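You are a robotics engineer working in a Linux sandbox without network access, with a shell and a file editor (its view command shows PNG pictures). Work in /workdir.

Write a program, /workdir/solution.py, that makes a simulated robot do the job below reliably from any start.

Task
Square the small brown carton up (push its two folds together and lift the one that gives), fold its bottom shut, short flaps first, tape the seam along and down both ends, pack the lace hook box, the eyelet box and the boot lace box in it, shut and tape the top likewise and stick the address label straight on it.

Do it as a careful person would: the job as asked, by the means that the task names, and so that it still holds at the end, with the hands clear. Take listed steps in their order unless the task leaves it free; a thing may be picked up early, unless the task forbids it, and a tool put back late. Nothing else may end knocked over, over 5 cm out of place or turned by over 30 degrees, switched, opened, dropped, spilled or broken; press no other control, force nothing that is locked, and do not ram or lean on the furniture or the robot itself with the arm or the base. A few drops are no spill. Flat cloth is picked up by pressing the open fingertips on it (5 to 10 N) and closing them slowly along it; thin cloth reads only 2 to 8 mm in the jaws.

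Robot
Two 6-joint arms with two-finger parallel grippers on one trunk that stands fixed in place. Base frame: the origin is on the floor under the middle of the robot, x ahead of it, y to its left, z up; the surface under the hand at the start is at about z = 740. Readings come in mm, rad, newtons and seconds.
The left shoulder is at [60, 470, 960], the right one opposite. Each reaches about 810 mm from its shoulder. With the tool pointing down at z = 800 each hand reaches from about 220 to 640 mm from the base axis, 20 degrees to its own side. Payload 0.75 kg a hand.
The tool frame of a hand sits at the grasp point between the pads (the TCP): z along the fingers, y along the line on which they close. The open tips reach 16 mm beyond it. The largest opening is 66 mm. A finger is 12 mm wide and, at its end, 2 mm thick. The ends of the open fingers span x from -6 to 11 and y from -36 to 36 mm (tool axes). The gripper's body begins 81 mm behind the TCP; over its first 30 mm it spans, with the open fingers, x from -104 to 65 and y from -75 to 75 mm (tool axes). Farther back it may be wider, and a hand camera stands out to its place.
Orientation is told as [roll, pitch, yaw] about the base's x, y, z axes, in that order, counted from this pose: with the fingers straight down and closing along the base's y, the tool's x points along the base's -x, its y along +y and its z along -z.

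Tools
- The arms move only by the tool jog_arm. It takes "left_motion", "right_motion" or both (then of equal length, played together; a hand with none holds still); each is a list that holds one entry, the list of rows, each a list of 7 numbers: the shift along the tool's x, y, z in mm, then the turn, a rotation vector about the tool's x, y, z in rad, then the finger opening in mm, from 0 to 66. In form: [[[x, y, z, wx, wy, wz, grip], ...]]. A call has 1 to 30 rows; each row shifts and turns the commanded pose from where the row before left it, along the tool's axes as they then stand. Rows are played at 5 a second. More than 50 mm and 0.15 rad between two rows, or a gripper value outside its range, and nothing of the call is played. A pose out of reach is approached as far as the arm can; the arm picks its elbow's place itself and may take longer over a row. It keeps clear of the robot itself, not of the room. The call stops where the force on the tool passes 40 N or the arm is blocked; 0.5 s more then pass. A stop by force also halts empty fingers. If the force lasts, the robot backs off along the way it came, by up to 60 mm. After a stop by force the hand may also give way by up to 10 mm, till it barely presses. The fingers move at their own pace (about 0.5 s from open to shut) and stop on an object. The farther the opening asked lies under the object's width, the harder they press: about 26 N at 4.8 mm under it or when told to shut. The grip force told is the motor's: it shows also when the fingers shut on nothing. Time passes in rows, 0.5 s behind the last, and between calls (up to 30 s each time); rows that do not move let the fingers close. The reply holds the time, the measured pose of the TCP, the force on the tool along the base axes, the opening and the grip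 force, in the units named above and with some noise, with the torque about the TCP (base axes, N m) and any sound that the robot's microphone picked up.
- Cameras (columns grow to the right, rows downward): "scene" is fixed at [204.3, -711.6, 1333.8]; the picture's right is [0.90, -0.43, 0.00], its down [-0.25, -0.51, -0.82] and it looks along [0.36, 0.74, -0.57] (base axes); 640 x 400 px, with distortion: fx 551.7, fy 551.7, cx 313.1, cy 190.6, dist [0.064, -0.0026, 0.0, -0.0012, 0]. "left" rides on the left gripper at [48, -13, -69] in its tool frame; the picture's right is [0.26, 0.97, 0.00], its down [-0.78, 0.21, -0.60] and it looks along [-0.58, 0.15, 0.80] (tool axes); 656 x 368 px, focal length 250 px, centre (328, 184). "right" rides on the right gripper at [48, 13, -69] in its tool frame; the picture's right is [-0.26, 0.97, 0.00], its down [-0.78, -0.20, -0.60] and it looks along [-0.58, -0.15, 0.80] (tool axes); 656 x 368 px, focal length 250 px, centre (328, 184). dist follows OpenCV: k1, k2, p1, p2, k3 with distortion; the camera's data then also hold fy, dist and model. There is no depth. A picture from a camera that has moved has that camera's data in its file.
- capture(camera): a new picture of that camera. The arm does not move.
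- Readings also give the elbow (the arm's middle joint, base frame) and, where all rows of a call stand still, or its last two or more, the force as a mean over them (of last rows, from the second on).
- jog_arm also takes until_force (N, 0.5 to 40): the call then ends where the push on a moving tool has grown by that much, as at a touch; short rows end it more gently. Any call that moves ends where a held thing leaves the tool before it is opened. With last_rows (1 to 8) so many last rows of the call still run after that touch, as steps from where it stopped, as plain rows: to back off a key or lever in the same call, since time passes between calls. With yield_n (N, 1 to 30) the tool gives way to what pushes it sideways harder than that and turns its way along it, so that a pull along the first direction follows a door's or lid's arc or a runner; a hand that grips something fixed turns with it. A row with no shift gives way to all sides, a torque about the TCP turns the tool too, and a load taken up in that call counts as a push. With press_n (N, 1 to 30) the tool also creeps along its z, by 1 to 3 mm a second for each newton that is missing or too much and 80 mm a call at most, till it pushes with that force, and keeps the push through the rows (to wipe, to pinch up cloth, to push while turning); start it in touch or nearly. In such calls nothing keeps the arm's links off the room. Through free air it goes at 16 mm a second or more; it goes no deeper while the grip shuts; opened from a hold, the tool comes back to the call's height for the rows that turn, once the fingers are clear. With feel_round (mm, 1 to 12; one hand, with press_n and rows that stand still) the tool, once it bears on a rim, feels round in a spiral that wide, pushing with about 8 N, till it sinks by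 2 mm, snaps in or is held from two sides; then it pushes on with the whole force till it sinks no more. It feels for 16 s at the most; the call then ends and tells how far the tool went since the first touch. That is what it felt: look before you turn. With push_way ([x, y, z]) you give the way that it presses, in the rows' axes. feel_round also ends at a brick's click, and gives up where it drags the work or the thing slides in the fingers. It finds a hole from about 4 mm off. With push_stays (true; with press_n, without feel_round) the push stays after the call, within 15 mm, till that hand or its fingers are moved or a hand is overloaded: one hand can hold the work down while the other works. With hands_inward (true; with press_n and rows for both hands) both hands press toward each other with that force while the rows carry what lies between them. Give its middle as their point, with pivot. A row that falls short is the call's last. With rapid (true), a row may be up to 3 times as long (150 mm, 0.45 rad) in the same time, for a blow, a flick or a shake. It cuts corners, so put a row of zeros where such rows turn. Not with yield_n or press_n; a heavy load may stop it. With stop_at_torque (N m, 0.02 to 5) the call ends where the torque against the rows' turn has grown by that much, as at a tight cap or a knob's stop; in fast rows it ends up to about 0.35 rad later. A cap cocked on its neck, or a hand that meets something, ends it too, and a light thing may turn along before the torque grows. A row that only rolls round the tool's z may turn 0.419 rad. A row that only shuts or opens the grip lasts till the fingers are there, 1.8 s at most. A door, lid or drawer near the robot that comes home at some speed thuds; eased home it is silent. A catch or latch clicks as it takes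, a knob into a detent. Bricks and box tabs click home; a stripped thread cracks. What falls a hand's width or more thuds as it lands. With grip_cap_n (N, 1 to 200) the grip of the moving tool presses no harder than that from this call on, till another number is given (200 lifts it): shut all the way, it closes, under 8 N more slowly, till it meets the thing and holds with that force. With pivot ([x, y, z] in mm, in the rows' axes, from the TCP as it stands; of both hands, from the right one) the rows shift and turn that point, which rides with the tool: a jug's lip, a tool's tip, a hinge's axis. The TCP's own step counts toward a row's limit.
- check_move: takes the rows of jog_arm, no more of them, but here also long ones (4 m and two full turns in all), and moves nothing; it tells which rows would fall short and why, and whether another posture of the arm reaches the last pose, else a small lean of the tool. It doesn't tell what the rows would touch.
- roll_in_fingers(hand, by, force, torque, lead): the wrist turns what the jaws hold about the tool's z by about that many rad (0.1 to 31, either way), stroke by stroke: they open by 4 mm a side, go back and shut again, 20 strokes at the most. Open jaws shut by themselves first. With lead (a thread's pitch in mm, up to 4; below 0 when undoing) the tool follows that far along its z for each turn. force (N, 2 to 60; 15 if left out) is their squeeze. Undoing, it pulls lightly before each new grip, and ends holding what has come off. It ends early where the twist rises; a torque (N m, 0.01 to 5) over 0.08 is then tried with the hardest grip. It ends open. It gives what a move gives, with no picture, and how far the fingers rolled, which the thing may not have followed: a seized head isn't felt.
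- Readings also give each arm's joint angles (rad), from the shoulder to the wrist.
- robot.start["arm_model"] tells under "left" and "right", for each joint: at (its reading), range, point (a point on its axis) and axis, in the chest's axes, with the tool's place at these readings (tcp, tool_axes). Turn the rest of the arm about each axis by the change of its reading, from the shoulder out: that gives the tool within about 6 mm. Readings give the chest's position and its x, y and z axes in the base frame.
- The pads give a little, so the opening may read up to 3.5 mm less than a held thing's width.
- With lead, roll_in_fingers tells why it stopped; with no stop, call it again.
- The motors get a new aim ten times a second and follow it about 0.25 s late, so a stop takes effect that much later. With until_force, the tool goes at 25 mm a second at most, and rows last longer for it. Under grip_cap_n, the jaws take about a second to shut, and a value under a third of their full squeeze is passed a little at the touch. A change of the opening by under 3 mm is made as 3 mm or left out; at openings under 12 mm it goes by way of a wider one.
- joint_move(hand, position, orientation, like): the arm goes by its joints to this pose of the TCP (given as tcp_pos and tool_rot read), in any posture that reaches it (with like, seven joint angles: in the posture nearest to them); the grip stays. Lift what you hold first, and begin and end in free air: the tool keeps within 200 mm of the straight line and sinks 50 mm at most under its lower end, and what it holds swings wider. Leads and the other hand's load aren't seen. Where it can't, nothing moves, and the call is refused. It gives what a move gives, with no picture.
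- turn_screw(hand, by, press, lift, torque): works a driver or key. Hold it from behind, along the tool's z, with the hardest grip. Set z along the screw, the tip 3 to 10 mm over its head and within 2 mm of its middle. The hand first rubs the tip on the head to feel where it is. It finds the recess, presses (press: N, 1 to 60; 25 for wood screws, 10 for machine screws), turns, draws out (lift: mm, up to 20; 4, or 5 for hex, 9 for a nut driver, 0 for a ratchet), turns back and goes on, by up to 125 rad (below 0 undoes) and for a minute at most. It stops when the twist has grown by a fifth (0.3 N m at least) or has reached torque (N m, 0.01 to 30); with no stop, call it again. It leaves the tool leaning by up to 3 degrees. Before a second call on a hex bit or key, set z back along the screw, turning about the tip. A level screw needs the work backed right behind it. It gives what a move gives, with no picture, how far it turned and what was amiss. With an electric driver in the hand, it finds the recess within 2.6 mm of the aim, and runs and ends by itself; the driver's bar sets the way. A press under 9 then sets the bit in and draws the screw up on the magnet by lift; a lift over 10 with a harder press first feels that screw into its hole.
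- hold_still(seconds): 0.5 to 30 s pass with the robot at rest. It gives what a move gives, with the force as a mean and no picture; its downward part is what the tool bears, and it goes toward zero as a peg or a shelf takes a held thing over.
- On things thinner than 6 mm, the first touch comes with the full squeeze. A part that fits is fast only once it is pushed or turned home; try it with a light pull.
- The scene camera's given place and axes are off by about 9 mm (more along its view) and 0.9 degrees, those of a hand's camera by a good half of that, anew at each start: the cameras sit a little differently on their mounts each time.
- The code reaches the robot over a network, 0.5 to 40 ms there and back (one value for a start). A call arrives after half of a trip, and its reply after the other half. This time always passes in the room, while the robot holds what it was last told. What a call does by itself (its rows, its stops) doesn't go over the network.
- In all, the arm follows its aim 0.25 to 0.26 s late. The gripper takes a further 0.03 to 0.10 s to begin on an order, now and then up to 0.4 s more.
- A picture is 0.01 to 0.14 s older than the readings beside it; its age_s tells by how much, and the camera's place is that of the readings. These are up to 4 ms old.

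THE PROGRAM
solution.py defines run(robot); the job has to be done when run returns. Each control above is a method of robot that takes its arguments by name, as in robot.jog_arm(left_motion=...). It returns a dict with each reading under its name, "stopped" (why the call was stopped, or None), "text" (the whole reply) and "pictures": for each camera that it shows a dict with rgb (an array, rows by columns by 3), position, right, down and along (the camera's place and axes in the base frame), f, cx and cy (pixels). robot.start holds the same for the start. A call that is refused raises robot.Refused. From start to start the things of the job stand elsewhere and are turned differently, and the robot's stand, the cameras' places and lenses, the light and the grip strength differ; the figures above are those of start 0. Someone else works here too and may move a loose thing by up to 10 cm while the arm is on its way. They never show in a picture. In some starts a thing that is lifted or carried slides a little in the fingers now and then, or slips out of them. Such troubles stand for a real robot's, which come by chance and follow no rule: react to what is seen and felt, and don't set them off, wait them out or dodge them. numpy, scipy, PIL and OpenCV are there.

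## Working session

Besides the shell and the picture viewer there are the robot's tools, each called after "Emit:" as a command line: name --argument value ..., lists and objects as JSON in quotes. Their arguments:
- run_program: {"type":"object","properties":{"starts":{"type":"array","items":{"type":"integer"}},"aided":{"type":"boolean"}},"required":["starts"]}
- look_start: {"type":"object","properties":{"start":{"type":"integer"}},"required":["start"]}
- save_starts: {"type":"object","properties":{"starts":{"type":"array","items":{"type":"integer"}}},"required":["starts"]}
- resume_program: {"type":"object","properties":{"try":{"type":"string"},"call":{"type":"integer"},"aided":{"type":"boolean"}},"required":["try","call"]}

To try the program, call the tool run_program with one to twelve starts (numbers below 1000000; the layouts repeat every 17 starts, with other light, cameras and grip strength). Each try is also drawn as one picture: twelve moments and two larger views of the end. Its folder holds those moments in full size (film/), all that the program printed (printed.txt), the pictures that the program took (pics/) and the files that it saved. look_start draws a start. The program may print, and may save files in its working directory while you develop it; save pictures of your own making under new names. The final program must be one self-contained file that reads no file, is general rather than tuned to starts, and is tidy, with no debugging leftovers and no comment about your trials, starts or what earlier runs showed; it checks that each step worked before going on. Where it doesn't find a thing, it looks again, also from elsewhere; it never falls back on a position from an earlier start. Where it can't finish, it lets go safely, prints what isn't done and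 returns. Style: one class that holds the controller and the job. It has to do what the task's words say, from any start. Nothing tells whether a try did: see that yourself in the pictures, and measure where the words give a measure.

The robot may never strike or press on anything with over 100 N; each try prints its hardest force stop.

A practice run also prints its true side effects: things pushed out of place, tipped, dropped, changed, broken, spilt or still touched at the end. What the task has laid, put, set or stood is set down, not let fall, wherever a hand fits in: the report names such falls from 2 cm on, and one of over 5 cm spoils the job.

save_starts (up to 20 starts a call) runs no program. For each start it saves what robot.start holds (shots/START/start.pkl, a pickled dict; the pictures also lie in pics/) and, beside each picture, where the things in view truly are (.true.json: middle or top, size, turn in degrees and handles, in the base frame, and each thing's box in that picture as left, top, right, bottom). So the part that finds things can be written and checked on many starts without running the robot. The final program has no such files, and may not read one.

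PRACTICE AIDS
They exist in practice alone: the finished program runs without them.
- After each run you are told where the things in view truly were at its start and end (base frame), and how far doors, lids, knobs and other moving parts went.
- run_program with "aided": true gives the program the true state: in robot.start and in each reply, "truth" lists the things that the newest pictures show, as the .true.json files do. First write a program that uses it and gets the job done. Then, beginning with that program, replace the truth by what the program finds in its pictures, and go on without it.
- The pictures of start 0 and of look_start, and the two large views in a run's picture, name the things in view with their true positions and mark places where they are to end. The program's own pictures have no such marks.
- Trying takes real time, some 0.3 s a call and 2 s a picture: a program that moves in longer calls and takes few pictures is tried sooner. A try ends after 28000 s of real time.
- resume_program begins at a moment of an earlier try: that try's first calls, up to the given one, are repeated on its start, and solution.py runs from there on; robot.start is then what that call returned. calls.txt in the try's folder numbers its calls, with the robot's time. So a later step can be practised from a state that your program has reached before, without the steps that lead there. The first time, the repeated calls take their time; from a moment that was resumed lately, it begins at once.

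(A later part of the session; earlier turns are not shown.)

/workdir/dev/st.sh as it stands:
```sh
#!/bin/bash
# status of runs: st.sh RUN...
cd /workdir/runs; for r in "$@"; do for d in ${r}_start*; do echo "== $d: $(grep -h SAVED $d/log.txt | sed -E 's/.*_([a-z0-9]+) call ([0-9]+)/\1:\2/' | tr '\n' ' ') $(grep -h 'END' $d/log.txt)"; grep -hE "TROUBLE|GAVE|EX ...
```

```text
truly, at the start (base frame, mm): small brown carton middle [395.0, -118.0, 742.0], turned -76.0 degrees; lace hook box middle [342.0, 251.0, 766.0], turned -89.0 degrees; small brown carton inside top [352.0, -129.0, 813.0], turned -76.0 degrees; eyelet box middle [344.0, 164.0, 765.0], turned -89.0 degrees; boot lace box middle [345.0, 80.0, 764.0], turned -89.0 degrees; address label middle [472.0, 234.0, 815.0], turned -94.0 degrees; goods board middle [343.0, 166.0, 744.0], turned -89.0 degrees; small brown carton left bottom flap middle [308.0, -109.0, 748.0], turned to 0.0 degrees (shut 90.0, open 0.0); small brown carton front bottom flap middle [311.0, -139.0, 742.0], turned to 0.0 degrees (shut 90.0, open 0.0); label feeder middle [498.0, 232.0, 777.0], turned -94.0 degrees; small brown carton left wall middle [387.0, -89.0, 748.0], turned to 2.0 degrees (shut 90.0, open 0.0); small brown carton back bottom flap middle [345.0, -275.0, 751.0], turned to 0.0 degrees (shut 90.0, open 0.0); small brown carton left top flap middle [467.0, -69.0, 748.0], turned to 0.0 degrees (shut 90.0, open 0.0); small brown carton back wall middle [429.0, -254.0, 751.0], turned to 178.0 degrees (shut 90.0, open 0.0); small brown carton front top flap middle [479.0, -97.0, 742.0], turned to 0.0 degrees (shut 90.0, open 0.0); small brown carton right bottom flap middle [356.0, -303.0, 744.0], turned to -0.0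 degrees (shut 90.0, open 0.0)
truly, at the end (base frame, mm): small brown carton middle [303.0, -146.0, 792.0], turned 54.0 degrees; boot lace box middle [373.0, -176.0, 794.0], turned -124.0 degrees; address label middle [472.0, 234.0, 815.0], turned -94.0 degrees; red tape gun middle [452.0, -487.0, 769.0], turned -3.0 degrees; small brown carton back top flap middle [399.0, -209.0, 864.0], turned to 53.2 degrees (shut 90.0, open 0.0); small brown carton left top flap middle [323.0, -239.0, 838.0], turned to 92.5 degrees (shut 90.0, open 0.0); small brown carton left wall middle [303.0, -268.0, 792.0], turned to 87.6 degrees (shut 90.0, open 0.0); small brown carton front top flap middle [326.0, -163.0, 864.0], turned to 53.3 degrees (shut 90.0, open 0.0); small brown carton back wall middle [422.0, -226.0, 792.0], turned to 92.4 degrees (shut 90.0, open 0.0); label feeder middle [498.0, 232.0, 777.0], turned -94.0 degrees; small brown carton right top flap middle [403.0, -133.0, 840.0], turned to 88.6 degrees (shut 90.0, open 0.0)
truly, parts that move: small brown carton left bottom flap turns from 90 (shut) to 0 (open) degrees: 0 at the start, 0 to 150.9 on the way, 89.7 at the end; small brown carton front bottom flap turns from 90 (shut) to 0 (open) degrees: 0 at the start, -2.4 to 90.4 on the way, 90 at the end; small brown carton left wall turns from 90 (shut) to 0 (open) degrees: 2 at the start, 2 to 133.1 on the way, 87.6 at the end; small brown carton back bottom flap turns from 90 (shut) to 0 (open) degrees: 0 at the start, -17.1 to 90.4 on the way, 90 at the end; small brown carton left top flap turns from 90 (shut) to 0 (open) degrees: 0 at the start, 0 to 152.7 on the way, 92.5 at the end; small brown carton back wall turns from 90 (shut) to 0 (open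) degrees: 178 at the start, 46.9 to 178 on the way, 92.4 at the end; small brown carton front top flap turns from 90 (shut) to 0 (open) degrees: 0 at the start, 0 to 90.4 on the way, 53.3 at the end; small brown carton right bottom flap turns from 90 (shut) to 0 (open) degrees: -0 at the start, -0 to 151.2 on the way, 89.7 at the end
Trouble in tape1: the move was stopped (out of reach).
Trouble in tape2: the long flaps are not held shut.
Trouble in tape2: the long flaps are not held shut.
Trouble in tape2: the long flaps are not held shut.
Trouble in tape2: the long flaps are not held shut.

start 116: the program ran to its end; ended at 1446 s after 747 calls; force stops 0; side effects: none; picture: runs/090_start116/film.png
truly, at the start (base frame, mm): lace hook box middle [329.0, 21.0, 766.0], turned 91.0 degrees; small brown carton inside top [383.0, -159.0, 813.0], turned -108.0 degrees; eyelet box middle [328.0, 108.0, 765.0], turned 91.0 degrees; boot lace box middle [327.0, 192.0, 764.0], turned 91.0 degrees; address label middle [522.0, 158.0, 815.0], turned -82.0 degrees; small brown carton left bottom flap middle [357.0, -119.0, 748.0], turned to 0.0 degrees (shut 90.0, open 0.0); small brown carton left wall middle [435.0, -144.0, 748.0], turned to 2.0 degrees (shut 90.0, open 0.0); small brown carton front bottom flap middle [344.0, -147.0, 742.0], turned to 0.0 degrees (shut 90.0, open 0.0); small brown carton left top flap middle [513.0, -170.0, 748.0], turned to 0.0 degrees (shut 90.0, open 0.0); small brown carton back wall middle [383.0, -306.0, 751.0], turned to 178.0 degrees (shut 90.0, open 0.0); small brown carton back bottom flap middle [301.0, -280.0, 751.0], turned to 0.0 degrees (shut 90.0, open 0.0); small brown carton front top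 flap middle [508.0, -200.0, 742.0], turned to 0.0 degrees (shut 90.0, open 0.0); small brown carton right bottom flap middle [295.0, -310.0, 744.0], turned to -0.0 degrees (shut 90.0, open 0.0); small brown carton right wall middle [373.0, -335.0, 744.0], turned to 2.0 degrees (shut 90.0, open 0.0); small brown carton back top flap middle [465.0, -333.0, 751.0], turned to 0.0 degrees (shut 90.0, open 0.0); goods board middle [328.0, 106.0, 744.0], turned 91.0 degrees
truly, at the end (base frame, mm): small brown carton middle [300.0, -130.0, 792.0], turned 55.0 degrees; address label middle [354.0, -160.0, 845.0], turned 146.0 degrees; edge fence middle [543.0, 602.0, 769.0], turned -180.0 degrees; red tape gun middle [453.0, -542.0, 769.0], turned -10.0 degrees; striker plate middle [543.0, 664.0, 765.0], turned -180.0 degrees; small brown carton left wall middle [303.0, -253.0, 792.0], turned to 88.3 degrees (shut 90.0, open 0.0)
truly, parts that move: small brown carton left bottom flap turns from 90 (shut) to 0 (open) degrees: 0 at the start, 0 to 150.4 on the way, 89.7 at the end; small brown carton left wall turns from 90 (shut) to 0 (open) degrees: 2 at the start, 2 to 132 on the way, 88.3 at the end; small brown carton front bottom flap turns from 90 (shut) to 0 (open) degrees: 0 at the start, -1.5 to 90.5 on the way, 90 at the end; small brown carton left top flap turns from 90 (shut) to 0 (open) degrees: 0 at the start, 0 to 153.5 on the way, 93 at the end; small brown carton back wall turns from 90 (shut) to 0 (open) degrees: 178 at the start, 48 to 178 on the way, 91.7 at the end; small brown carton back bottom flap turns from 90 (shut) to 0 (open) degrees: 0 at the start, -11.7 to 90.5 on the way, 90 at the end; small brown carton front top flap turns from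 90 (shut) to 0 (open) degrees: 0 at the start, 0 to 90.5 on the way, 90.4 at the end; small brown carton right bottom flap turns from 90 (shut) to 0 (open) degrees: -0 at the start, -0 to 154.8 on the way, 89.7 at the end

start 117: the program ran to its end; ended at 1930 s after 1062 calls; force stops 0; side effects: carton label is still touched; picture: runs/090_start117/film.png
truly, at the start (base frame, mm): small brown carton middle [452.0, -219.0, 742.0], turned -62.0 degrees; lace hook box middle [380.0, 314.0, 766.0], turned -87.0 degrees; small brown carton inside top [413.0, -239.0, 813.0], turned -62.0 degrees; eyelet box middle [385.0, 227.0, 765.0], turned -87.0 degrees; boot lace box middle [389.0, 144.0, 764.0], turned -87.0 degrees; address label middle [533.0, 72.0, 815.0], turned -79.0 degrees; goods board middle [385.0, 229.0, 744.0], turned -87.0 degrees; small brown carton left bottom flap middle [365.0, -230.0, 748.0], turned to 0.0 degrees (shut 90.0, open 0.0); small brown carton front bottom flap middle [376.0, -259.0, 742.0], turned to 0.0 degrees (shut 90.0, open 0.0); label feeder middle [558.0, 77.0, 777.0], turned -79.0 degrees; small brown carton left wall middle [438.0, -192.0, 748.0], turned to 2.0 degrees (shut 90.0, open 0.0); small brown carton back bottom flap middle [440.0, -383.0, 751.0], turned to 0.0 degrees (shut 90.0, open 0.0); small brown carton back wall middle [517.0, -343.0, 751.0], turned to 178.0 degrees (shut 90.0, open 0.0); small brown carton left top flap middle [511.0, -154.0, 748.0], turned to 0.0 degrees (shut 90.0, open 0.0); small brown carton right bottom flap middle [458.0, -408.0, 744.0], turned to -0.0 degrees (shut 90.0, open 0.0); small brown carton front top flap middle [529.0, -179.0, 742.0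], turned to 0.0 degrees (shut 90.0, open 0.0)
truly, at the end (base frame, mm): small brown carton middle [306.0, -173.0, 792.0], turned 47.0 degrees; address label middle [397.0, -472.0, 1049.0], turned 180.0 degrees; small brown carton left top flap middle [314.0, -267.0, 838.0], turned to 92.0 degrees (shut 90.0, open 0.0); small brown carton back top flap middle [389.0, -243.0, 843.0], turned to 90.0 degrees (shut 90.0, open 0.0); small brown carton left wall middle [291.0, -294.0, 792.0], turned to 87.5 degrees (shut 90.0, open 0.0); small brown carton back wall middle [415.0, -267.0, 792.0], turned to 92.5 degrees (shut 90.0, open 0.0); small brown carton front top flap middle [332.0, -197.0, 843.0], turned to 90.4 degrees (shut 90.0, open 0.0); red tape gun middle [486.0, -564.0, 769.0], turned -24.0 degrees; edge fence middle [543.0, 552.0, 769.0], turned -180.0 degrees; small brown carton right top flap middle [407.0, -173.0, 839.0], turned to 90.5 degrees (shut 90.0, open 0.0); striker plate middle [543.0, 614.0, 765.0], turned -180.0 degrees; plate board middle [543.0, 618.0, 750.0], turned -90.0 degrees; goods board middle [384.0, 229.0, 744.0], turned -87.0 degrees
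truly, parts that move: small brown carton left bottom flap turns from 90 (shut) to 0 (open) degrees: 0 at the start, 0 to 149.1 on the way, 89.7 at the end; small brown carton front bottom flap turns from 90 (shut) to 0 (open) degrees: 0 at the start, -1.5 to 90.4 on the way, 90 at the end; small brown carton left wall turns from 90 (shut) to 0 (open) degrees: 2 at the start, 2 to 132.4 on the way, 87.5 at the end; small brown carton back bottom flap turns from 90 (shut) to 0 (open) degrees: 0 at the start, -10 to 90.4 on the way, 90 at the end; small brown carton back wall turns from 90 (shut) to 0 (open) degrees: 178 at the start, 47.6 to 178 on the way, 92.5 at the end; small brown carton left top flap turns from 90 (shut) to 0 (open) degrees: 0 at the start, 0 to 151.9 on the way, 92 at the end; small brown carton right bottom flap turns from 90 (shut) to 0 (open) degrees: -0 at the start, -0 to 152.1 on the way, 89.7 at the end; small brown carton front top flap turns from 90 (shut) to 0 (open) degrees: 0 at the start, 0 to 90.4 on the way, 90.4 at the end
Trouble in pack0: the fingers missed the lace hook box.
Trouble in label: the label is not on the carton.
Trouble in label: the label is not on the carton.
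Trouble in label: the label is not on the carton.
Trouble in label: the right arm cannot reach its place.
```

```bash
cd /workdir && W=230 N=10 dev/st.sh 090; cat dev/t11.py
```

```text
== 090_start101: survey:108 room:117 square:201 stand:226 short:246 crease1:290 shift1:317 tape1:420 turn:448 shift2:472 pack0:521 pack1:548 pack2:606 crease2:648 tape2:737 label:808  [808 1538s] END real 3316
[378 769s] TROUBLE tape1 the move was stopped (out of reach) @shut_and_tape>finish_tape>roll_on_wall>roll>move
[634 1224s]   !! jog_arm ['stopped in row 2 (right hand): the held thing left the tool'] [2.8 0.  4.3] [4.9 3.1 2.4]
== 090_start102: survey:91 room:92 square:143 stand:171 short:192 crease1:232 shift1:256  [595 1196s] END real 2589
[331 700s] TROUBLE tape1 the tape did not stick @shut_and_tape>finish_tape>touch_wall>roll_on_wall
[417 865s] TROUBLE tape1 the right arm cannot reach its place @shut_and_tape>start_tape>touch_wall>roll_on_wall>roll
[529 1068s]   !! jog_arm ['heard: thud', 'stopped in row 12 (right hand): the held thing left the tool'] [-3.  10.6 -2.8] [ 2.2 -1.4  1.7]
[529 1068s] TROUBLE tape1 the move was stopped (stopped in row 12 (right hand): the held thing left the tool) @shut_and_tape>return_gun>travel>sweep
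[579 1157s] TROUBLE tape1 there is no room for the right hand @shut_and_tape>fetch_gun>reach_for>prepare
[595 1196s] GAVE UP tape1
== 090_start103: survey:112 room:113 square:162 stand:189 short:209 crease1:249 shift1:274 tape1:425 turn:451 shift2:474 pack0:525 pack1:571 pack2:611 crease2:649 tape2:766 label:842  [842 1623s] END real 3156
[308 660s]   !! jog_arm ['stopped in row 8 (right hand): the held thing left the tool'] [-1.9  2.4  2.6] [ 2.5 -1.9 -1.5]
[308 660s] TROUBLE tape1 the move was stopped (stopped in row 8 (right hand): the held thing left the tool) @shut_and_tape>fetch_gun>move
[718 1407s] TROUBLE tape2 the tape did not stick @shut_and_tape>finish_tape>roll_on_wall
== 090_start104: survey:104 room:105 square:151 stand:174 short:195 crease1:238 shift1:262 tape1:363 turn:391 shift2:414 pack0:461 pack1:513 pack2:570 crease2:612 tape2:719 label:792  [792 1511s] END real 2934
[205 455s]   !! jog_arm ['stopped in row 3 (right hand): the held thing left the tool'] [-0.5  1.3 -2.5] [2.8 4.6 2.1]
[224 510s]   !! jog_arm ['stopped in row 3 (right hand): the held thing left the tool'] [0.1 0.1 0. ] [-0.5 -0.1  2. ]
[598 1172s]   !! jog_arm ['stopped in row 2 (right hand): the held thing left the tool'] [1.8 0.7 0. ] [1.3 1.1 1.8]
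== 090_start105: survey:91 room:92 square:151 stand:175 short:196 crease1:243 shift1:269 tape1:379 turn:408 shift2:435 pack0:486 pack1:542  [680 1317s] END real 2616
[229 521s]   !! jog_arm ['stopped in row 1 (right hand): the held thing left the tool'] [2.8 0.2 1.7] [2.5 2.  2.2]
[592 1126s] TROUBLE pack2 the boot lace box is not in the carton @pack
[615 1178s] TROUBLE pack2 there is no place to pass the boot lace box on @pack>pass_on>passing_place
[638 1228s] TROUBLE pack2 there is no place to pass the boot lace box on @pack>pass_on>passing_place
[661 1277s] TROUBLE pack2 there is no place to pass the boot lace box on @pack>pass_on>passing_place
[680 1317s] GAVE UP pack2
== 090_start107: survey:95 room:96 square:135 stand:161 short:182 crease1:229 shift1:255  [407 795s] END real 1776
[194 404s]   !! jog_arm ['stopped in row 1 (right hand): the held thing left the tool'] [-1.2  0.9 -2.7] [3.  4.3 2.9]
[304 625s] TROUBLE tape1 the tape did not stick @shut_and_tape>start_tape>roll_on_wall
[407 795s] EXC Traceback (most recent call last):
    if not s.attempt(name, step): s.log('GAVE UP', name); break
TypeError: unsupported operand type(s) for +: 'NoneType' and 'int'
== 090_start109: survey:92 room:93 square:138 stand:166 short:187 crease1:233 shift1:254 tape1:358  [434 1004s] END real 2429
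[219 475s]   !! jog_arm ['stopped in row 6 (right hand): the held thing left the tool'] [ 0.1 -0.2  1.1] [3.6 2.3 2.2]
[358 742s] TROUBLE turn there is no free place for the carton @turn_over>free_spot
[377 808s] TROUBLE turn there is no free place for the carton @turn_over>free_spot
[396 873s] TROUBLE turn there is no free place for the carton @turn_over>free_spot
[415 939s] TROUBLE turn there is no free place for the carton @turn_over>free_spot
[434 1004s] GAVE UP turn
== 090_start111: survey:91 room:92 square:140 stand:166 short:186 crease1:227 shift1:251 tape1:359 turn:386 shift2:414 pack0:465 pack1:517 pack2:576 crease2:619  [795 1557s] END real 3317
[605 1186s]   !! jog_arm ['stopped in row 2 (right hand): the held thing left the tool'] [-0.2 -0.2  0.2] [2.9 1.5 1.5]
[689 1348s] TROUBLE tape2 the tape did not stick @shut_and_tape>finish_tape>touch_wall>roll_on_wall
[730 1422s] TROUBLE tape2 there is no room for the right hand @shut_and_tape>hold_shut>shut_long_flaps>face_flaps>prepare
[753 1470s] TROUBLE tape2 there is no room for the right hand @shut_and_tape>hold_shut>shut_long_flaps>face_flaps>prepare
[776 1518s] TROUBLE tape2 there is no room for the right hand @shut_and_tape>hold_shut>shut_long_flaps>face_flaps>prepare
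[795 1557s] GAVE UP tape2
== 090_start113: survey:101 room:102 square:173 stand:203 short:221 crease1:267 shift1:293 tape1:394 turn:422 shift2:445 pack0:496 pack1:542 pack2:599 crease2:641  [733 1496s] END real 2871
[233 521s]   !! jog_arm ['stopped in row 2 (right hand): the held thing left the tool'] [3.4 1.  3.5] [-4.2 -6.9 -2.6]
[645 1318s] TROUBLE tape2 there is no room for the right hand @shut_and_tape>hold_shut>shut_long_flaps>face_flaps>prepare
[668 1364s] TROUBLE tape2 there is no room for the right hand @shut_and_tape>hold_shut>shut_long_flaps>face_flaps>prepare
[691 1410s] TROUBLE tape2 there is no room for the right hand @shut_and_tape>hold_shut>shut_long_flaps>face_flaps>prepare
[714 1456s] TROUBLE tape2 there is no room for the right hand @shut_and_tape>hold_shut>shut_long_flaps>face_flaps>prepare
[733 1496s] GAVE UP tape2
== 090_start115: survey:108 room:109 square:215 stand:239 short:260 crease1:304 shift1:329 tape1:443 turn:470 shift2:495 pack0:542 pack1:586 pack2:638 crease2:680  [843 1620s] END real 3305
[271 546s]   !! jog_arm ['stopped in row 3 (right hand): the held thing left the tool'] [-1.3  0.5 -1.9] [2.  3.3 2.4]
[290 599s]   !! jog_arm ['stopped in row 1 (right hand): the held thing left the tool'] [ 0.2 -0.5  0.3] [2.1 2.5 1.4]
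[414 811s] TROUBLE tape1 the move was stopped (out of reach) @shut_and_tape>return_gun>move
[649 1199s]   !! jog_arm ['stopped in row 4 (right hand): the held thing left the tool'] [ 3.6 -1.3  3.7] [4.9 4.1 2.3]
[666 1245s]   !! jog_arm ['stopped in row 2 (right hand): the held thing left the tool'] [ 0.1 -0.2  0.1] [0.  0.9 0.8]
[702 1322s] TROUBLE tape2 the long flaps are not held shut @shut_and_tape>hold_shut>shut_long_flaps
[743 1407s] TROUBLE tape2 the long flaps are not held shut @shut_and_tape>hold_shut>shut_long_flaps
[784 1492s] TROUBLE tape2 the long flaps are not held shut @shut_and_tape>hold_shut>shut_long_flaps
[824 1575s] TROUBLE tape2 the long flaps are not held shut @shut_and_tape>hold_shut>shut_long_flaps
[843 1620s] GAVE UP tape2
== 090_start116: survey:99 room:100 square:141 stand:166 short:185 crease1:230 shift1:254 tape1:351 turn:379 shift2:406 pack0:433 pack1:487 pack2:533 crease2:575 tape2:674 label:747  [747 1446s] END real 2992
[197 417s]   !! jog_arm ['stopped in row 3 (right hand): the held thing left the tool'] [-1.3  1.3 -2.3] [4.1 3.1 3.1]
[216 473s]   !! jog_arm ['stopped in row 2 (right hand): the held thing left the tool'] [ 0.2 -0.6 -0.5] [3.4 1.1 3.3]
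[561 1104s]   !! jog_arm ['stopped in row 2 (right hand): the held thing left the tool'] [ 0.8 -0.9  0. ] [-0.2  0.3 -0.3]
== 090_start117: survey:90 room:91 square:177 stand:205 short:224 crease1:271 shift1:297 tape1:391 turn:417 shift2:443 pack0:527 pack1:575 pack2:622 crease2:667 tape2:768  [1062 1930s] END real 3753
[235 499s]   !! jog_arm ['stopped in row 1 (right hand): the held thing left the tool'] [-1.7  0.8 -2.6] [-4.3 -4.9 -2.6]
[257 555s]   !! jog_arm ['stopped in row 2 (right hand): the held thing left the tool'] [ 0.2 -0.3  0.2] [3.7 2.7 1.1]
[480 931s] TROUBLE pack0 the fingers missed the lace hook box @pack>pick
[633 1177s]   !! jog_arm ['stopped in row 2 (right hand): the held thing left the tool'] [ 4.7 -0.6  6.4] [5.4 5.1 2.8]
[653 1225s]   !! jog_arm ['stopped in row 2 (right hand): the held thing left the tool'] [0.8 0.2 0. ] [4.1 0.9 3.1]
[838 1540s] TROUBLE label the label is not on the carton @stick_label>check_label
[923 1690s] TROUBLE label the label is not on the carton @stick_label>check_label
[1010 1839s] TROUBLE label the label is not on the carton @stick_label>check_label
[1043 1895s] TROUBLE label the right arm cannot reach its place @stick_label>nudge>move
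[1062 1930s] GAVE UP label
import sys,re,pickle,glob,numpy as np
sys.path.insert(0,'/workdir/dev')
src=''.join(open(f).read() for f in sorted(glob.glob('/workdir/src/[1-8]*.py'))); exec(src)
np.set_printoptions(precision=1,suppress=True,linewidth=200)
for r in sys.argv[1:]:
    d=sorted(glob.glob('/workdir/runs/'+r+'*'))[0]; tr=pickle.load(open(d+'/trace.pkl','rb')); sh=pickle.load(open(d+'/shots.pkl','rb'))
    off=sh[-1]['off']['right']; T={t['n']:t for t in tr if t['h']=='right'}; heard=''; print('==',r); last=None
    for line in open(d+'/log.txt'):
        if 'heard' in line: heard+=re.search(r'heard: ([a-z, ]*)',line).group(1)+' '
        m=re.search(r'^\[(\d+) .*ROLLER\[([^]]*)\] turned\[([^]]*)\]',line)
        if not m: continue
        n=int(m.group(1)); ro=np.array(m.group(2).split(),float); tu=np.array(m.group(3).split(),float)
        if n in T and abs(ro[1])<30 and abs(ro[0])<135:
            t=T[n]; q=t['q']+off; G=forward('right',q)[1]@GUN_GRASP[1].T; p=np.degrees(np.arctan2(-G[2,0],G[2,1]))
            tip=(GUN_ROLLER-GUN_GRIP)@GUN_GRASP[1]; loads=[((GUN_ROLL-GUN_GRIP)@GUN_GRASP[1],GUN_WEIGHT*Z)]
            e=t['cmd']-t['q']-give('right',q,t['sense'],loads); L=chain('right',q); J=jacobian('right',q,L.tcp+L.axes@tip)[:3]
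            W=1/(FRICTION*STIFFNESS); F=np.linalg.lstsq((J.T/1000)*W[:,None],e*STIFFNESS*W,rcond=None)[0]
            u=unit(G[:,0]*[1,1,0]) if p<75 else unit(G[:,1]*[1,1,0]); w=re.findall(r' w([\d.]+)',line)[-1]
            arm=L.axes@tip; lev=np.cross(arm,u if ro[2]<0 else Z)@L.hinges[5]/1000
            print(n,ro,f'p {p-tu[2]:.1f} tw {tu[2]:.1f} w {w} tau6 {14*e[5]:.2f} sense {t["sense"][5]:.1f} F6 {14*e[5]/lev:.1f} ff {t["push"]@u:.0f} {t["push"][2]:.0f}',heard)
        heard=''
```

```bash
cd /workdir && for r in 101 102 103 104; do python3 dev/t11.py 090_start$r | cut -c1-120 | awk '{$1=$1};1' | sed 's/ sense [^ ]*//; s/ tau6 [^ ]*//'; done | head -190
```

```text
== 090_start101
356 [126.5 0.3 -43.4] p 78.0 tw -0.1 w 21.6 F6 -0.7 ff 0 0
357 [116.9 -0.8 -45.5] p 77.7 tw 3.6 w 22.1 F6 -3.7 ff -4 -0 rip
358 [115.7 -1.1 -44.4] p 78.0 tw 5.9 w 23.0 F6 -7.5 ff -7 -0
359 [115.3 -4.4 -12.6] p 72.2 tw 6.9 w 23.2 F6 -5.4 ff -7 -0 rip, rip
360 [119.1 -0.4 -9.7] p 71.5 tw 0.5 w 21.6 F6 -0.5 ff 0 0
361 [119.8 -2.3 19.4] p 63.4 tw 0.6 w 21.6 F6 -3.2 ff 0 0
362 [80.1 -2.7 21.2] p 61.2 tw 0.6 w 21.6 F6 -2.4 ff 0 0
363 [71.5 -5.2 10.3] p 63.6 tw 1.2 w 21.9 F6 -14.0 ff 0 -11 rip
369 [-26.2 -4.9 10.3] p 52.8 tw 4.1 w 22.4 F6 -11.1 ff 0 -11 rip, rip, rip
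370 [-92.1 -4.3 11.1] p 44.7 tw 5.8 w 22.7 F6 -14.6 ff 0 -10 rip, rip
371 [-92.6 -4.5 16.8] p 42.4 tw -0.2 w 21.6 F6 -1.5 ff 0 0
373 [-124.4 -1.6 12.4] p 41.9 tw -0.6 w 21.6 F6 16.7 ff 0 0
374 [-120.4 -7.3 -5.2] p 40.9 tw 0.0 w 21.6 F6 2.1 ff 0 0
375 [-120. -1.6 -18.4] p 41.0 tw -0.2 w 21.6 F6 5.2 ff 0 0
376 [-117. -2.3 -23.6] p 42.8 tw -5.7 w 22.7 F6 11.0 ff 4 0 rip
377 [-118.2 -1.8 -27. ] p 43.1 tw -8.1 w 23.5 F6 24.3 ff 7 0
378 [-116. -5.1 -36.3] p 42.4 tw -7.6 w 23.5 F6 -2.3 ff 0 0
682 [122.9 0.7 -40.5] p 77.7 tw 0.1 w 21.6 F6 -0.7 ff 0 0
683 [114.3 1.2 -43.8] p 77.0 tw 3.8 w 22.4 F6 -5.6 ff -4 -0 rip
684 [114. 2.3 -41.6] p 77.3 tw 6.6 w 23.2 F6 -8.5 ff -7 -0 rip
685 [114.3 -1. -8.7] p 71.3 tw 7.2 w 23.5 F6 -6.6 ff -7 -0 rip
686 [119.5 -1.2 -8.7] p 70.9 tw 1.0 w 21.6 F6 -0.3 ff 0 0
687 [117.4 -1.4 21.3] p 63.6 tw 0.5 w 21.6 F6 1.7 ff 0 0
688 [79.9 -2.3 21.2] p 61.1 tw 0.5 w 21.6 F6 -2.4 ff 0 0
689 [70.7 -2.8 10.3] p 63.6 tw 1.3 w 21.9 F6 -12.4 ff 0 -11 rip
695 [-27.4 -4.6 10.1] p 53.0 tw 4.1 w 22.4 F6 -10.4 ff 0 -11 rip, rip, rip
696 [-91.8 -4.8 11.2] p 44.7 tw 5.8 w 22.4 F6 -11.4 ff 0 -10 rip, rip
697 [-93.7 -2.6 15.8] p 42.5 tw -0.1 w 21.6 F6 0.4 ff 0 0
699 [-124.5 -3.4 12.7] p 41.7 tw -0.7 w 21.6 F6 -0.8 ff 0 0
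700 [-125.2 -4.9 -7.3] p 41.7 tw -0.5 w 21.6 F6 0.2 ff 0 0
701 [-123.8 -4.1 -21.3] p 41.7 tw -0.4 w 21.6 F6 -0.2 ff 0 0
702 [-116. -5. -23.7] p 42.0 tw -4.3 w 22.4 F6 2.2 ff 4 0 rip
703 [-117.2 -4.6 -24.9] p 42.2 tw -7.2 w 23.2 F6 7.3 ff 7 0
704 [-117.6 -5.7 -54.2] p 42.4 tw -7.6 w 23.5 F6 8.3 ff 7 0 rip, snap, rip
705 [-119.4 -5.9 -54.8] p 50.5 tw -7.3 w 23.5 F6 5.9 ff 7 0 snap
== 090_start102
296 [121.3 20.4 -48.7] p 79.0 tw -1.2 w 21.7 F6 -1.2 ff 0 0
297 [123.8 20.3 -50.7] p 79.1 tw -1.2 w 21.7 F6 -1.2 ff 0 0
298 [116.5 20.5 -56. ] p 78.2 tw 3.3 w 22.4 F6 -4.0 ff -4 -0
299 [114.7 19.3 -53. ] p 78.2 tw 4.6 w 22.8 F6 -3.6 ff -5 -0
300 [115.9 19.7 -53. ] p 78.2 tw 5.2 w 22.8 F6 -5.4 ff -6 -0
301 [114.5 5.6 -53.7] p 79.3 tw 5.7 w 23.1 F6 -5.2 ff -7 -0 rip
302 [115.1 -0.5 -56.4] p 80.2 tw 6.2 w 23.4 F6 -6.4 ff -8 -0
303 [115.7 4.1 -22.8] p 75.4 tw 5.9 w 23.1 F6 -5.2 ff -8 -0 rip
304 [128.6 2.1 -18.3] p 72.4 tw 0.0 w 21.7 F6 -0.3 ff 0 0
305 [131.9 4.3 11.5] p 64.3 tw -0.2 w 21.7 F6 -4.8 ff 0 0
306 [91.4 8.3 15.4] p 62.2 tw -0.1 w 21.7 F6 -1.9 ff 0 0
307 [85. 5.8 10.7] p 63.6 tw 0.9 w 21.7 F6 -12.9 ff 0 -11 rip
313 [-5.8 13.8 11.9] p 51.6 tw 5.7 w 22.8 F6 -12.7 ff 0 -11 rip, rip, rip
314 [-79.5 18.5 11.6] p 44.0 tw 5.6 w 22.8 F6 -11.3 ff 0 -10 rip, rip
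315 [-79.2 17.8 19.1] p 41.0 tw -0.3 w 21.7 F6 -1.9 ff 0 0
317 [-112.6 20.5 18.8] p 39.7 tw -0.1 w 21.7 F6 -1.2 ff 0 0
318 [-111.7 17.2 2.7] p 39.6 tw -0.6 w 21.7 F6 -0.4 ff 0 0
319 [-113.5 16.3 15.1] p 40.2 tw -0.5 w 21.7 F6 -2.2 ff 0 0
320 [-125. 18.4 18.4] p 39.9 tw -0.5 w 21.7 F6 0.4 ff 0 0
321 [-126.7 15.7 -2.3] p 40.3 tw -0.8 w 21.7 F6 -0.9 ff 0 0
322 [-123.2 16.5 -17.3] p 40.3 tw -0.8 w 21.7 F6 2.0 ff 0 0
323 [-116.4 20. -17.3] p 40.3 tw -4.6 w 22.4 F6 3.7 ff 4 0
324 [-116.3 18.7 -17.4] p 40.2 tw -5.9 w 22.8 F6 2.1 ff 5 0
325 [-115.9 19.4 -16.7] p 39.7 tw -5.8 w 22.8 F6 5.8 ff 6 0
326 [-117.1 19.7 -16.9] p 40.0 tw -6.9 w 23.1 F6 7.4 ff 7 0
327 [-116. 20.1 -15.8] p 39.4 tw -6.8 w 23.4 F6 9.8 ff 8 0
328 [-115.1 21.4 -16.1] p 39.0 tw -7.6 w 24.1 F6 9.7 ff 10 0
329 [-114.4 22.5 -9.3] p 37.0 tw -7.3 w 24.1 F6 10.0 ff 11 0
330 [-115.4 23. -4.6] p 35.6 tw -7.6 w 24.1 F6 8.7 ff 12 0
331 [-100.4 17.7 15.5] p 30.9 tw -7.1 w 23.4 F6 -0.6 ff 13 0
499 [124.1 11.2 -42. ] p 75.8 tw -1.0 w 21.7 F6 -0.7 ff 0 0
500 [115.4 12.3 -46.1] p 75.1 tw 3.4 w 22.4 F6 -2.8 ff -4 -0
501 [114.8 10.6 -43.2] p 74.8 tw 4.7 w 22.8 F6 -3.8 ff -5 -0 rip
502 [115.9 8.5 -43.2] p 75.2 tw 5.9 w 23.4 F6 -6.3 ff -7 -0
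503 [114. -4.2 -14.7] p 70.9 tw 5.7 w 23.1 F6 -4.2 ff -7 -0 rip
504 [120.8 -1.3 -11.6] p 69.1 tw 0.1 w 21.7 F6 -0.3 ff 0 0
505 [121.7 -0.5 17.2] p 64.2 tw -0.2 w 21.7 F6 -3.4 ff 0 0
506 [81.8 1.3 19.9] p 62.2 tw -0.3 w 21.7 F6 -3.1 ff 0 0
507 [78.5 -1. 10.7] p 62.6 tw 2.4 w 22.0 F6 -12.9 ff 0 -11 rip
513 [-24.8 0.9 9.8] p 53.4 tw 4.2 w 22.4 F6 -10.7 ff 0 -11 rip, rip, rip
514 [-92.1 5.4 10.8] p 42.4 tw 5.6 w 22.8 F6 -12.9 ff 0 -10 rip, rip
515 [-89.4 5.8 18.7] p 38.8 tw 0.1 w 21.7 F6 -1.7 ff 0 0
517 [-120.6 5.7 18.4] p 37.5 tw -0.4 w 21.7 F6 -3.0 ff 0 0
518 [-121.4 3.6 -2.6] p 37.5 tw 0.0 w 21.7 F6 -1.4 ff 0 0
519 [-119.5 5.9 -15.9] p 37.6 tw -0.1 w 21.7 F6 -0.2 ff 0 0
520 [-114.5 8.6 -20.6] p 38.8 tw -4.8 w 22.8 F6 2.1 ff 4 0
521 [-114.8 7.6 -20.3] p 38.8 tw -5.5 w 22.8 F6 2.8 ff 5 0 rip
522 [-114.7 8.7 -21.2] p 38.8 tw -7.3 w 23.8 F6 7.2 ff 7 0 rip
523 [-114.8 5.9 -52.2] p 38.8 tw -7.3 w 23.8 F6 8.6 ff 7 0 rip
524 [-116.8 9. -51.7] p 50.5 tw -7.5 w 24.1 F6 5.4 ff 7 0 snap
== 090_start103
368 [122.4 -2.4 -43.9] p 79.3 tw -1.2 w 21.6 F6 0.1 ff 0 0
369 [124.4 -0.6 -51.9] p 79.2 tw -0.6 w 21.6 F6 0.2 ff 0 0
370 [125.7 -0.6 -44.4] p 78.1 tw -0.3 w 21.6 F6 -0.0 ff 0 0
371 [128.5 -2.3 -40.6] p 77.5 tw -0.2 w 21.6 F6 -0.1 ff 0 0
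372 [115.9 -4.4 -45.5] p 77.8 tw 3.3 w 22.3 F6 -3.4 ff -4 -0 rip
373 [115.6 -6.1 -43.5] p 77.5 tw 6.4 w 23.5 F6 -7.7 ff -7 -0
374 [116.4 -11.1 -11.6] p 71.6 tw 7.5 w 23.8 F6 -4.6 ff -7 -0 rip, rip
375 [117.1 -6.7 -10.7] p 71.6 tw 0.1 w 21.6 F6 -0.3 ff 0 0
376 [117.3 -5.9 19.2] p 63.8 tw 0.0 w 21.6 F6 0.4 ff 0 0
377 [77.5 -4.9 21. ] p 61.8 tw -0.4 w 21.6 F6 -2.3 ff 0 0
378 [75. -7.7 10.9] p 62.0 tw 2.8 w 22.1 F6 -14.7 ff 0 -11 rip
384 [-26.5 -7.2 10.7] p 52.3 tw 4.8 w 22.6 F6 -10.7 ff 0 -11 rip, rip, rip
385 [-91.1 -7.1 11.3] p 41.2 tw 6.2 w 22.8 F6 -13.4 ff 0 -10 rip, rip
386 [-92.2 -4.6 16.5] p 38.8 tw 0.0 w 21.8 F6 6.1 ff 0 0
388 [-124.6 -4.9 12.2] p 38.2 tw -0.6 w 21.6 F6 3.6 ff 0 0
389 [-125. -4.6 -7.4] p 38.0 tw -0.9 w 21.6 F6 -3.1 ff 0 0
390 [-122.9 -4.2 -20. ] p 37.7 tw -0.2 w 21.6 F6 0.8 ff 0 0
391 [-117.3 -2.4 -23.3] p 38.6 tw -5.0 w 22.6 F6 2.5 ff 4 0
392 [-116.9 -3.3 -24.5] p 38.7 tw -6.2 w 22.8 F6 5.3 ff 5 0
393 [-116.8 -3.6 -22.8] p 38.2 tw -6.6 w 23.0 F6 1.5 ff 6 0 rip
394 [-116.4 -5.1 -22.6] p 38.2 tw -7.6 w 23.5 F6 3.9 ff 7 0
395 [-116.9 -7.3 -52.5] p 38.1 tw -7.6 w 23.8 F6 5.0 ff 7 0 rip
396 [-119. -3.4 -53.8] p 50.5 tw -8.0 w 24.0 F6 3.3 ff 7 0 snap
689 [125.2 -4.9 -43.5] p 77.8 tw -0.1 w 21.6 F6 -1.2 ff 0 0
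690 [116.4 -0.1 -45.7] p 77.1 tw 3.8 w 22.3 F6 -5.0 ff -4 -0 rip
691 [114.6 -2.4 -44.5] p 77.8 tw 6.6 w 23.8 F6 -7.2 ff -7 -0
692 [115.2 -4.1 -10.7] p 71.8 tw 7.1 w 24.0 F6 -5.9 ff -7 -0 rip
693 [118.3 -7.1 -10.7] p 71.8 tw 0.4 w 21.8 F6 0.3 ff 0 0
694 [118. -5.9 17.2] p 64.1 tw -0.0 w 21.6 F6 -0.4 ff 0 0
695 [79.7 -6.1 18.9] p 62.0 tw -0.4 w 21.6 F6 -1.8 ff 0 0
696 [78.1 -5.5 10.8] p 62.0 tw 2.9 w 22.1 F6 -13.2 ff 0 -11 rip
702 [-24.6 -7.3 10.8] p 52.1 tw 5.2 w 22.6 F6 -12.6 ff 0 -11 rip, rip, rip
703 [-93.6 -10.6 9.7] p 42.5 tw 5.5 w 22.8 F6 -10.0 ff 0 -10 rip, rip
704 [-92.4 -9.3 19. ] p 38.5 tw 0.4 w 21.8 F6 0.3 ff 0 0
706 [-123.2 -11.5 16. ] p 37.7 tw -0.1 w 21.6 F6 -0.3 ff 0 0
707 [-124. -12.1 -4. ] p 37.7 tw 0.0 w 21.6 F6 0.2 ff 0 0
708 [-120.9 -10.5 -17.9] p 37.7 tw 0.0 w 21.6 F6 -0.1 ff 0 0
709 [-116. -10.6 -22.4] p 38.8 tw -4.7 w 22.6 F6 1.3 ff 4 0
710 [-115.5 -12.2 -22.4] p 38.8 tw -5.8 w 22.8 F6 2.7 ff 5 0
711 [-117.2 -12.7 -22.5] p 38.8 tw -6.9 w 23.3 F6 3.9 ff 6 0 rip
712 [-116.1 -11.2 -22.2] p 38.6 tw -7.4 w 23.8 F6 7.2 ff 7 0
713 [-117.1 -16.4 -52.6] p 38.8 tw -7.9 w 24.0 F6 6.2 ff 7 0
714 [-117. -14.8 -54.1] p 38.5 tw -8.2 w 24.5 F6 8.5 ff 8 0
715 [-118.3 -17.9 -54.1] p 38.4 tw -9.0 w 25.0 F6 11.3 ff 10 0
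716 [-118.2 -19.1 -54.4] p 38.0 tw -9.6 w 25.7 F6 12.8 ff 11 0
717 [-117.6 -21.5 -52.4] p 37.3 tw -10.3 w 26.9 F6 12.1 ff 12 0
718 [-117.8 -21.9 -51.4] p 37.3 tw -11.2 w 28.1 F6 16.2 ff 13 0
== 090_start104
306 [126.9 -1.1 -43.1] p 78.8 tw -1.2 w 21.7 F6 -1.5 ff 0 0
307 [124.6 0.9 -42.9] p 79.2 tw -0.9 w 21.7 F6 -0.7 ff 0 0
308 [125.1 -1.3 -49.7] p 79.8 tw -1.3 w 21.7 F6 -0.3 ff 0 0
309 [125.5 -0. -44.9] p 79.3 tw -1.0 w 21.7 F6 0.1 ff 0 0
310 [117.1 0.4 -41.5] p 77.8 tw 3.0 w 22.0 F6 -4.2 ff -4 -0 rip
311 [115.6 0.6 -39.4] p 78.0 tw 5.5 w 22.9 F6 -7.7 ff -7 -0
312 [117.3 -8.2 -11.6] p 72.2 tw 6.8 w 23.6 F6 -5.1 ff -7 -0 rip, rip
313 [118.5 -2. -7.7] p 71.6 tw 0.2 w 21.7 F6 0.3 ff 0 0
314 [116.2 -1.4 22.1] p 64.2 tw -0.4 w 21.7 F6 -0.6 ff 0 0
315 [78.2 -1.6 22. ] p 61.8 tw -0.4 w 21.7 F6 -3.0 ff 0 0
316 [72.4 -6.2 10.4] p 63.4 tw 1.3 w 22.0 F6 -13.2 ff 0 -11 rip
322 [-27.7 -5.6 11. ] p 53.1 tw 3.8 w 22.3 F6 -10.2 ff 0 -11 rip, rip, rip
323 [-94.3 -6. 11. ] p 43.9 tw 5.1 w 22.6 F6 -10.9 ff 0 -10 rip, rip
324 [-96.1 -2.6 13.7] p 41.7 tw -1.1 w 21.7 F6 3.2 ff 0 0
326 [-128. -11.3 7.1] p 41.3 tw -1.5 w 21.7 F6 1.2 ff 0 0
327 [-124.5 -6.4 -10.1] p 40.8 tw -1.2 w 21.7 F6 1.0 ff 0 0
328 [-123. -6.7 -24. ] p 40.7 tw -1.2 w 21.7 F6 2.4 ff 0 0
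329 [-117.5 -3.4 -26.4] p 40.9 tw -4.9 w 22.3 F6 4.9 ff 4 0
330 [-116.1 -3.2 -25.4] p 41.0 tw -6.1 w 22.6 F6 7.3 ff 5 0 rip
331 [-114.9 -4.6 -25.5] p 40.3 tw -7.4 w 23.6 F6 10.1 ff 7 0
332 [-114.1 -5.1 -55.5] p 40.3 tw -7.6 w 23.6 F6 9.3 ff 7 0 rip
333 [-117.8 6.8 -51.6] p 50.3 tw -8.5 w 24.2 F6 5.1 ff 7 0 snap
663 [124.6 1.4 -43.1] p 78.8 tw -1.0 w 21.7 F6 -0.4 ff 0 0
664 [122. 1. -43.7] p 79.8 tw -1.6 w 21.7 F6 -0.4 ff 0 0
665 [123.4 0.8 -49.7] p 79.8 tw -1.4 w 21.7 F6 -0.1 ff 0 0
666 [124.1 3.9 -45.9] p 79.3 tw -1.3 w 21.7 F6 -0.2 ff 0 0
667 [115.8 1.3 -42.3] p 78.4 tw 2.2 w 22.0 F6 -5.1 ff -4 -0 rip
668 [115.2 1.8 -41.4] p 78.0 tw 5.8 w 22.9 F6 -8.4 ff -7 -0 rip
669 [115.8 -0.3 -8.7] p 71.9 tw 6.7 w 23.2 F6 -6.5 ff -7 -0 rip
670 [119.6 -1.5 -7.7] p 72.1 tw 0.0 w 21.7 F6 0.4 ff 0 0
671 [119.1 -1.4 20.1] p 64.3 tw -0.4 w 21.7 F6 2.0 ff 0 0
672 [81.3 -1.5 21. ] p 61.8 tw -0.1 w 21.7 F6 -0.2 ff 0 0
673 [74.4 -0. 10.3] p 63.5 tw 1.3 w 22.0 F6 -13.8 ff 0 -11 rip
679 [-25. -4.6 10.9] p 53.3 tw 3.8 w 22.3 F6 -10.9 ff 0 -11 rip, rip, rip
680 [-89.4 -6.2 10.9] p 42.3 tw 5.2 w 22.6 F6 -12.1 ff 0 -10 rip, rip
681 [-89.3 -6.1 15.7] p 39.4 tw -0.9 w 21.7 F6 -0.2 ff 0 0
683 [-121.8 -5.8 11.4] p 38.8 tw -1.1 w 21.7 F6 -0.2 ff 0 0
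684 [-122. -7.2 -7.6] p 38.9 tw -1.3 w 21.7 F6 -0.3 ff 0 0
685 [-121.2 -6.6 -22.6] p 38.9 tw -1.2 w 21.7 F6 -0.7 ff 0 0
686 [-114.7 -4.7 -26.5] p 39.6 tw -5.2 w 22.6 F6 2.8 ff 4 0 rip
687 [-117.2 -6.2 -27.9] p 39.8 tw -8.1 w 23.6 F6 8.8 ff 7 0
688 [-115.7 -7.9 -56.3] p 39.4 tw -7.7 w 23.6 F6 9.0 ff 7 0 rip, snap, rip
689 [-119.5 -6.5 -56.5] p 51.3 tw -7.9 w 23.9 F6 6.3 ff 7 0 snap
```

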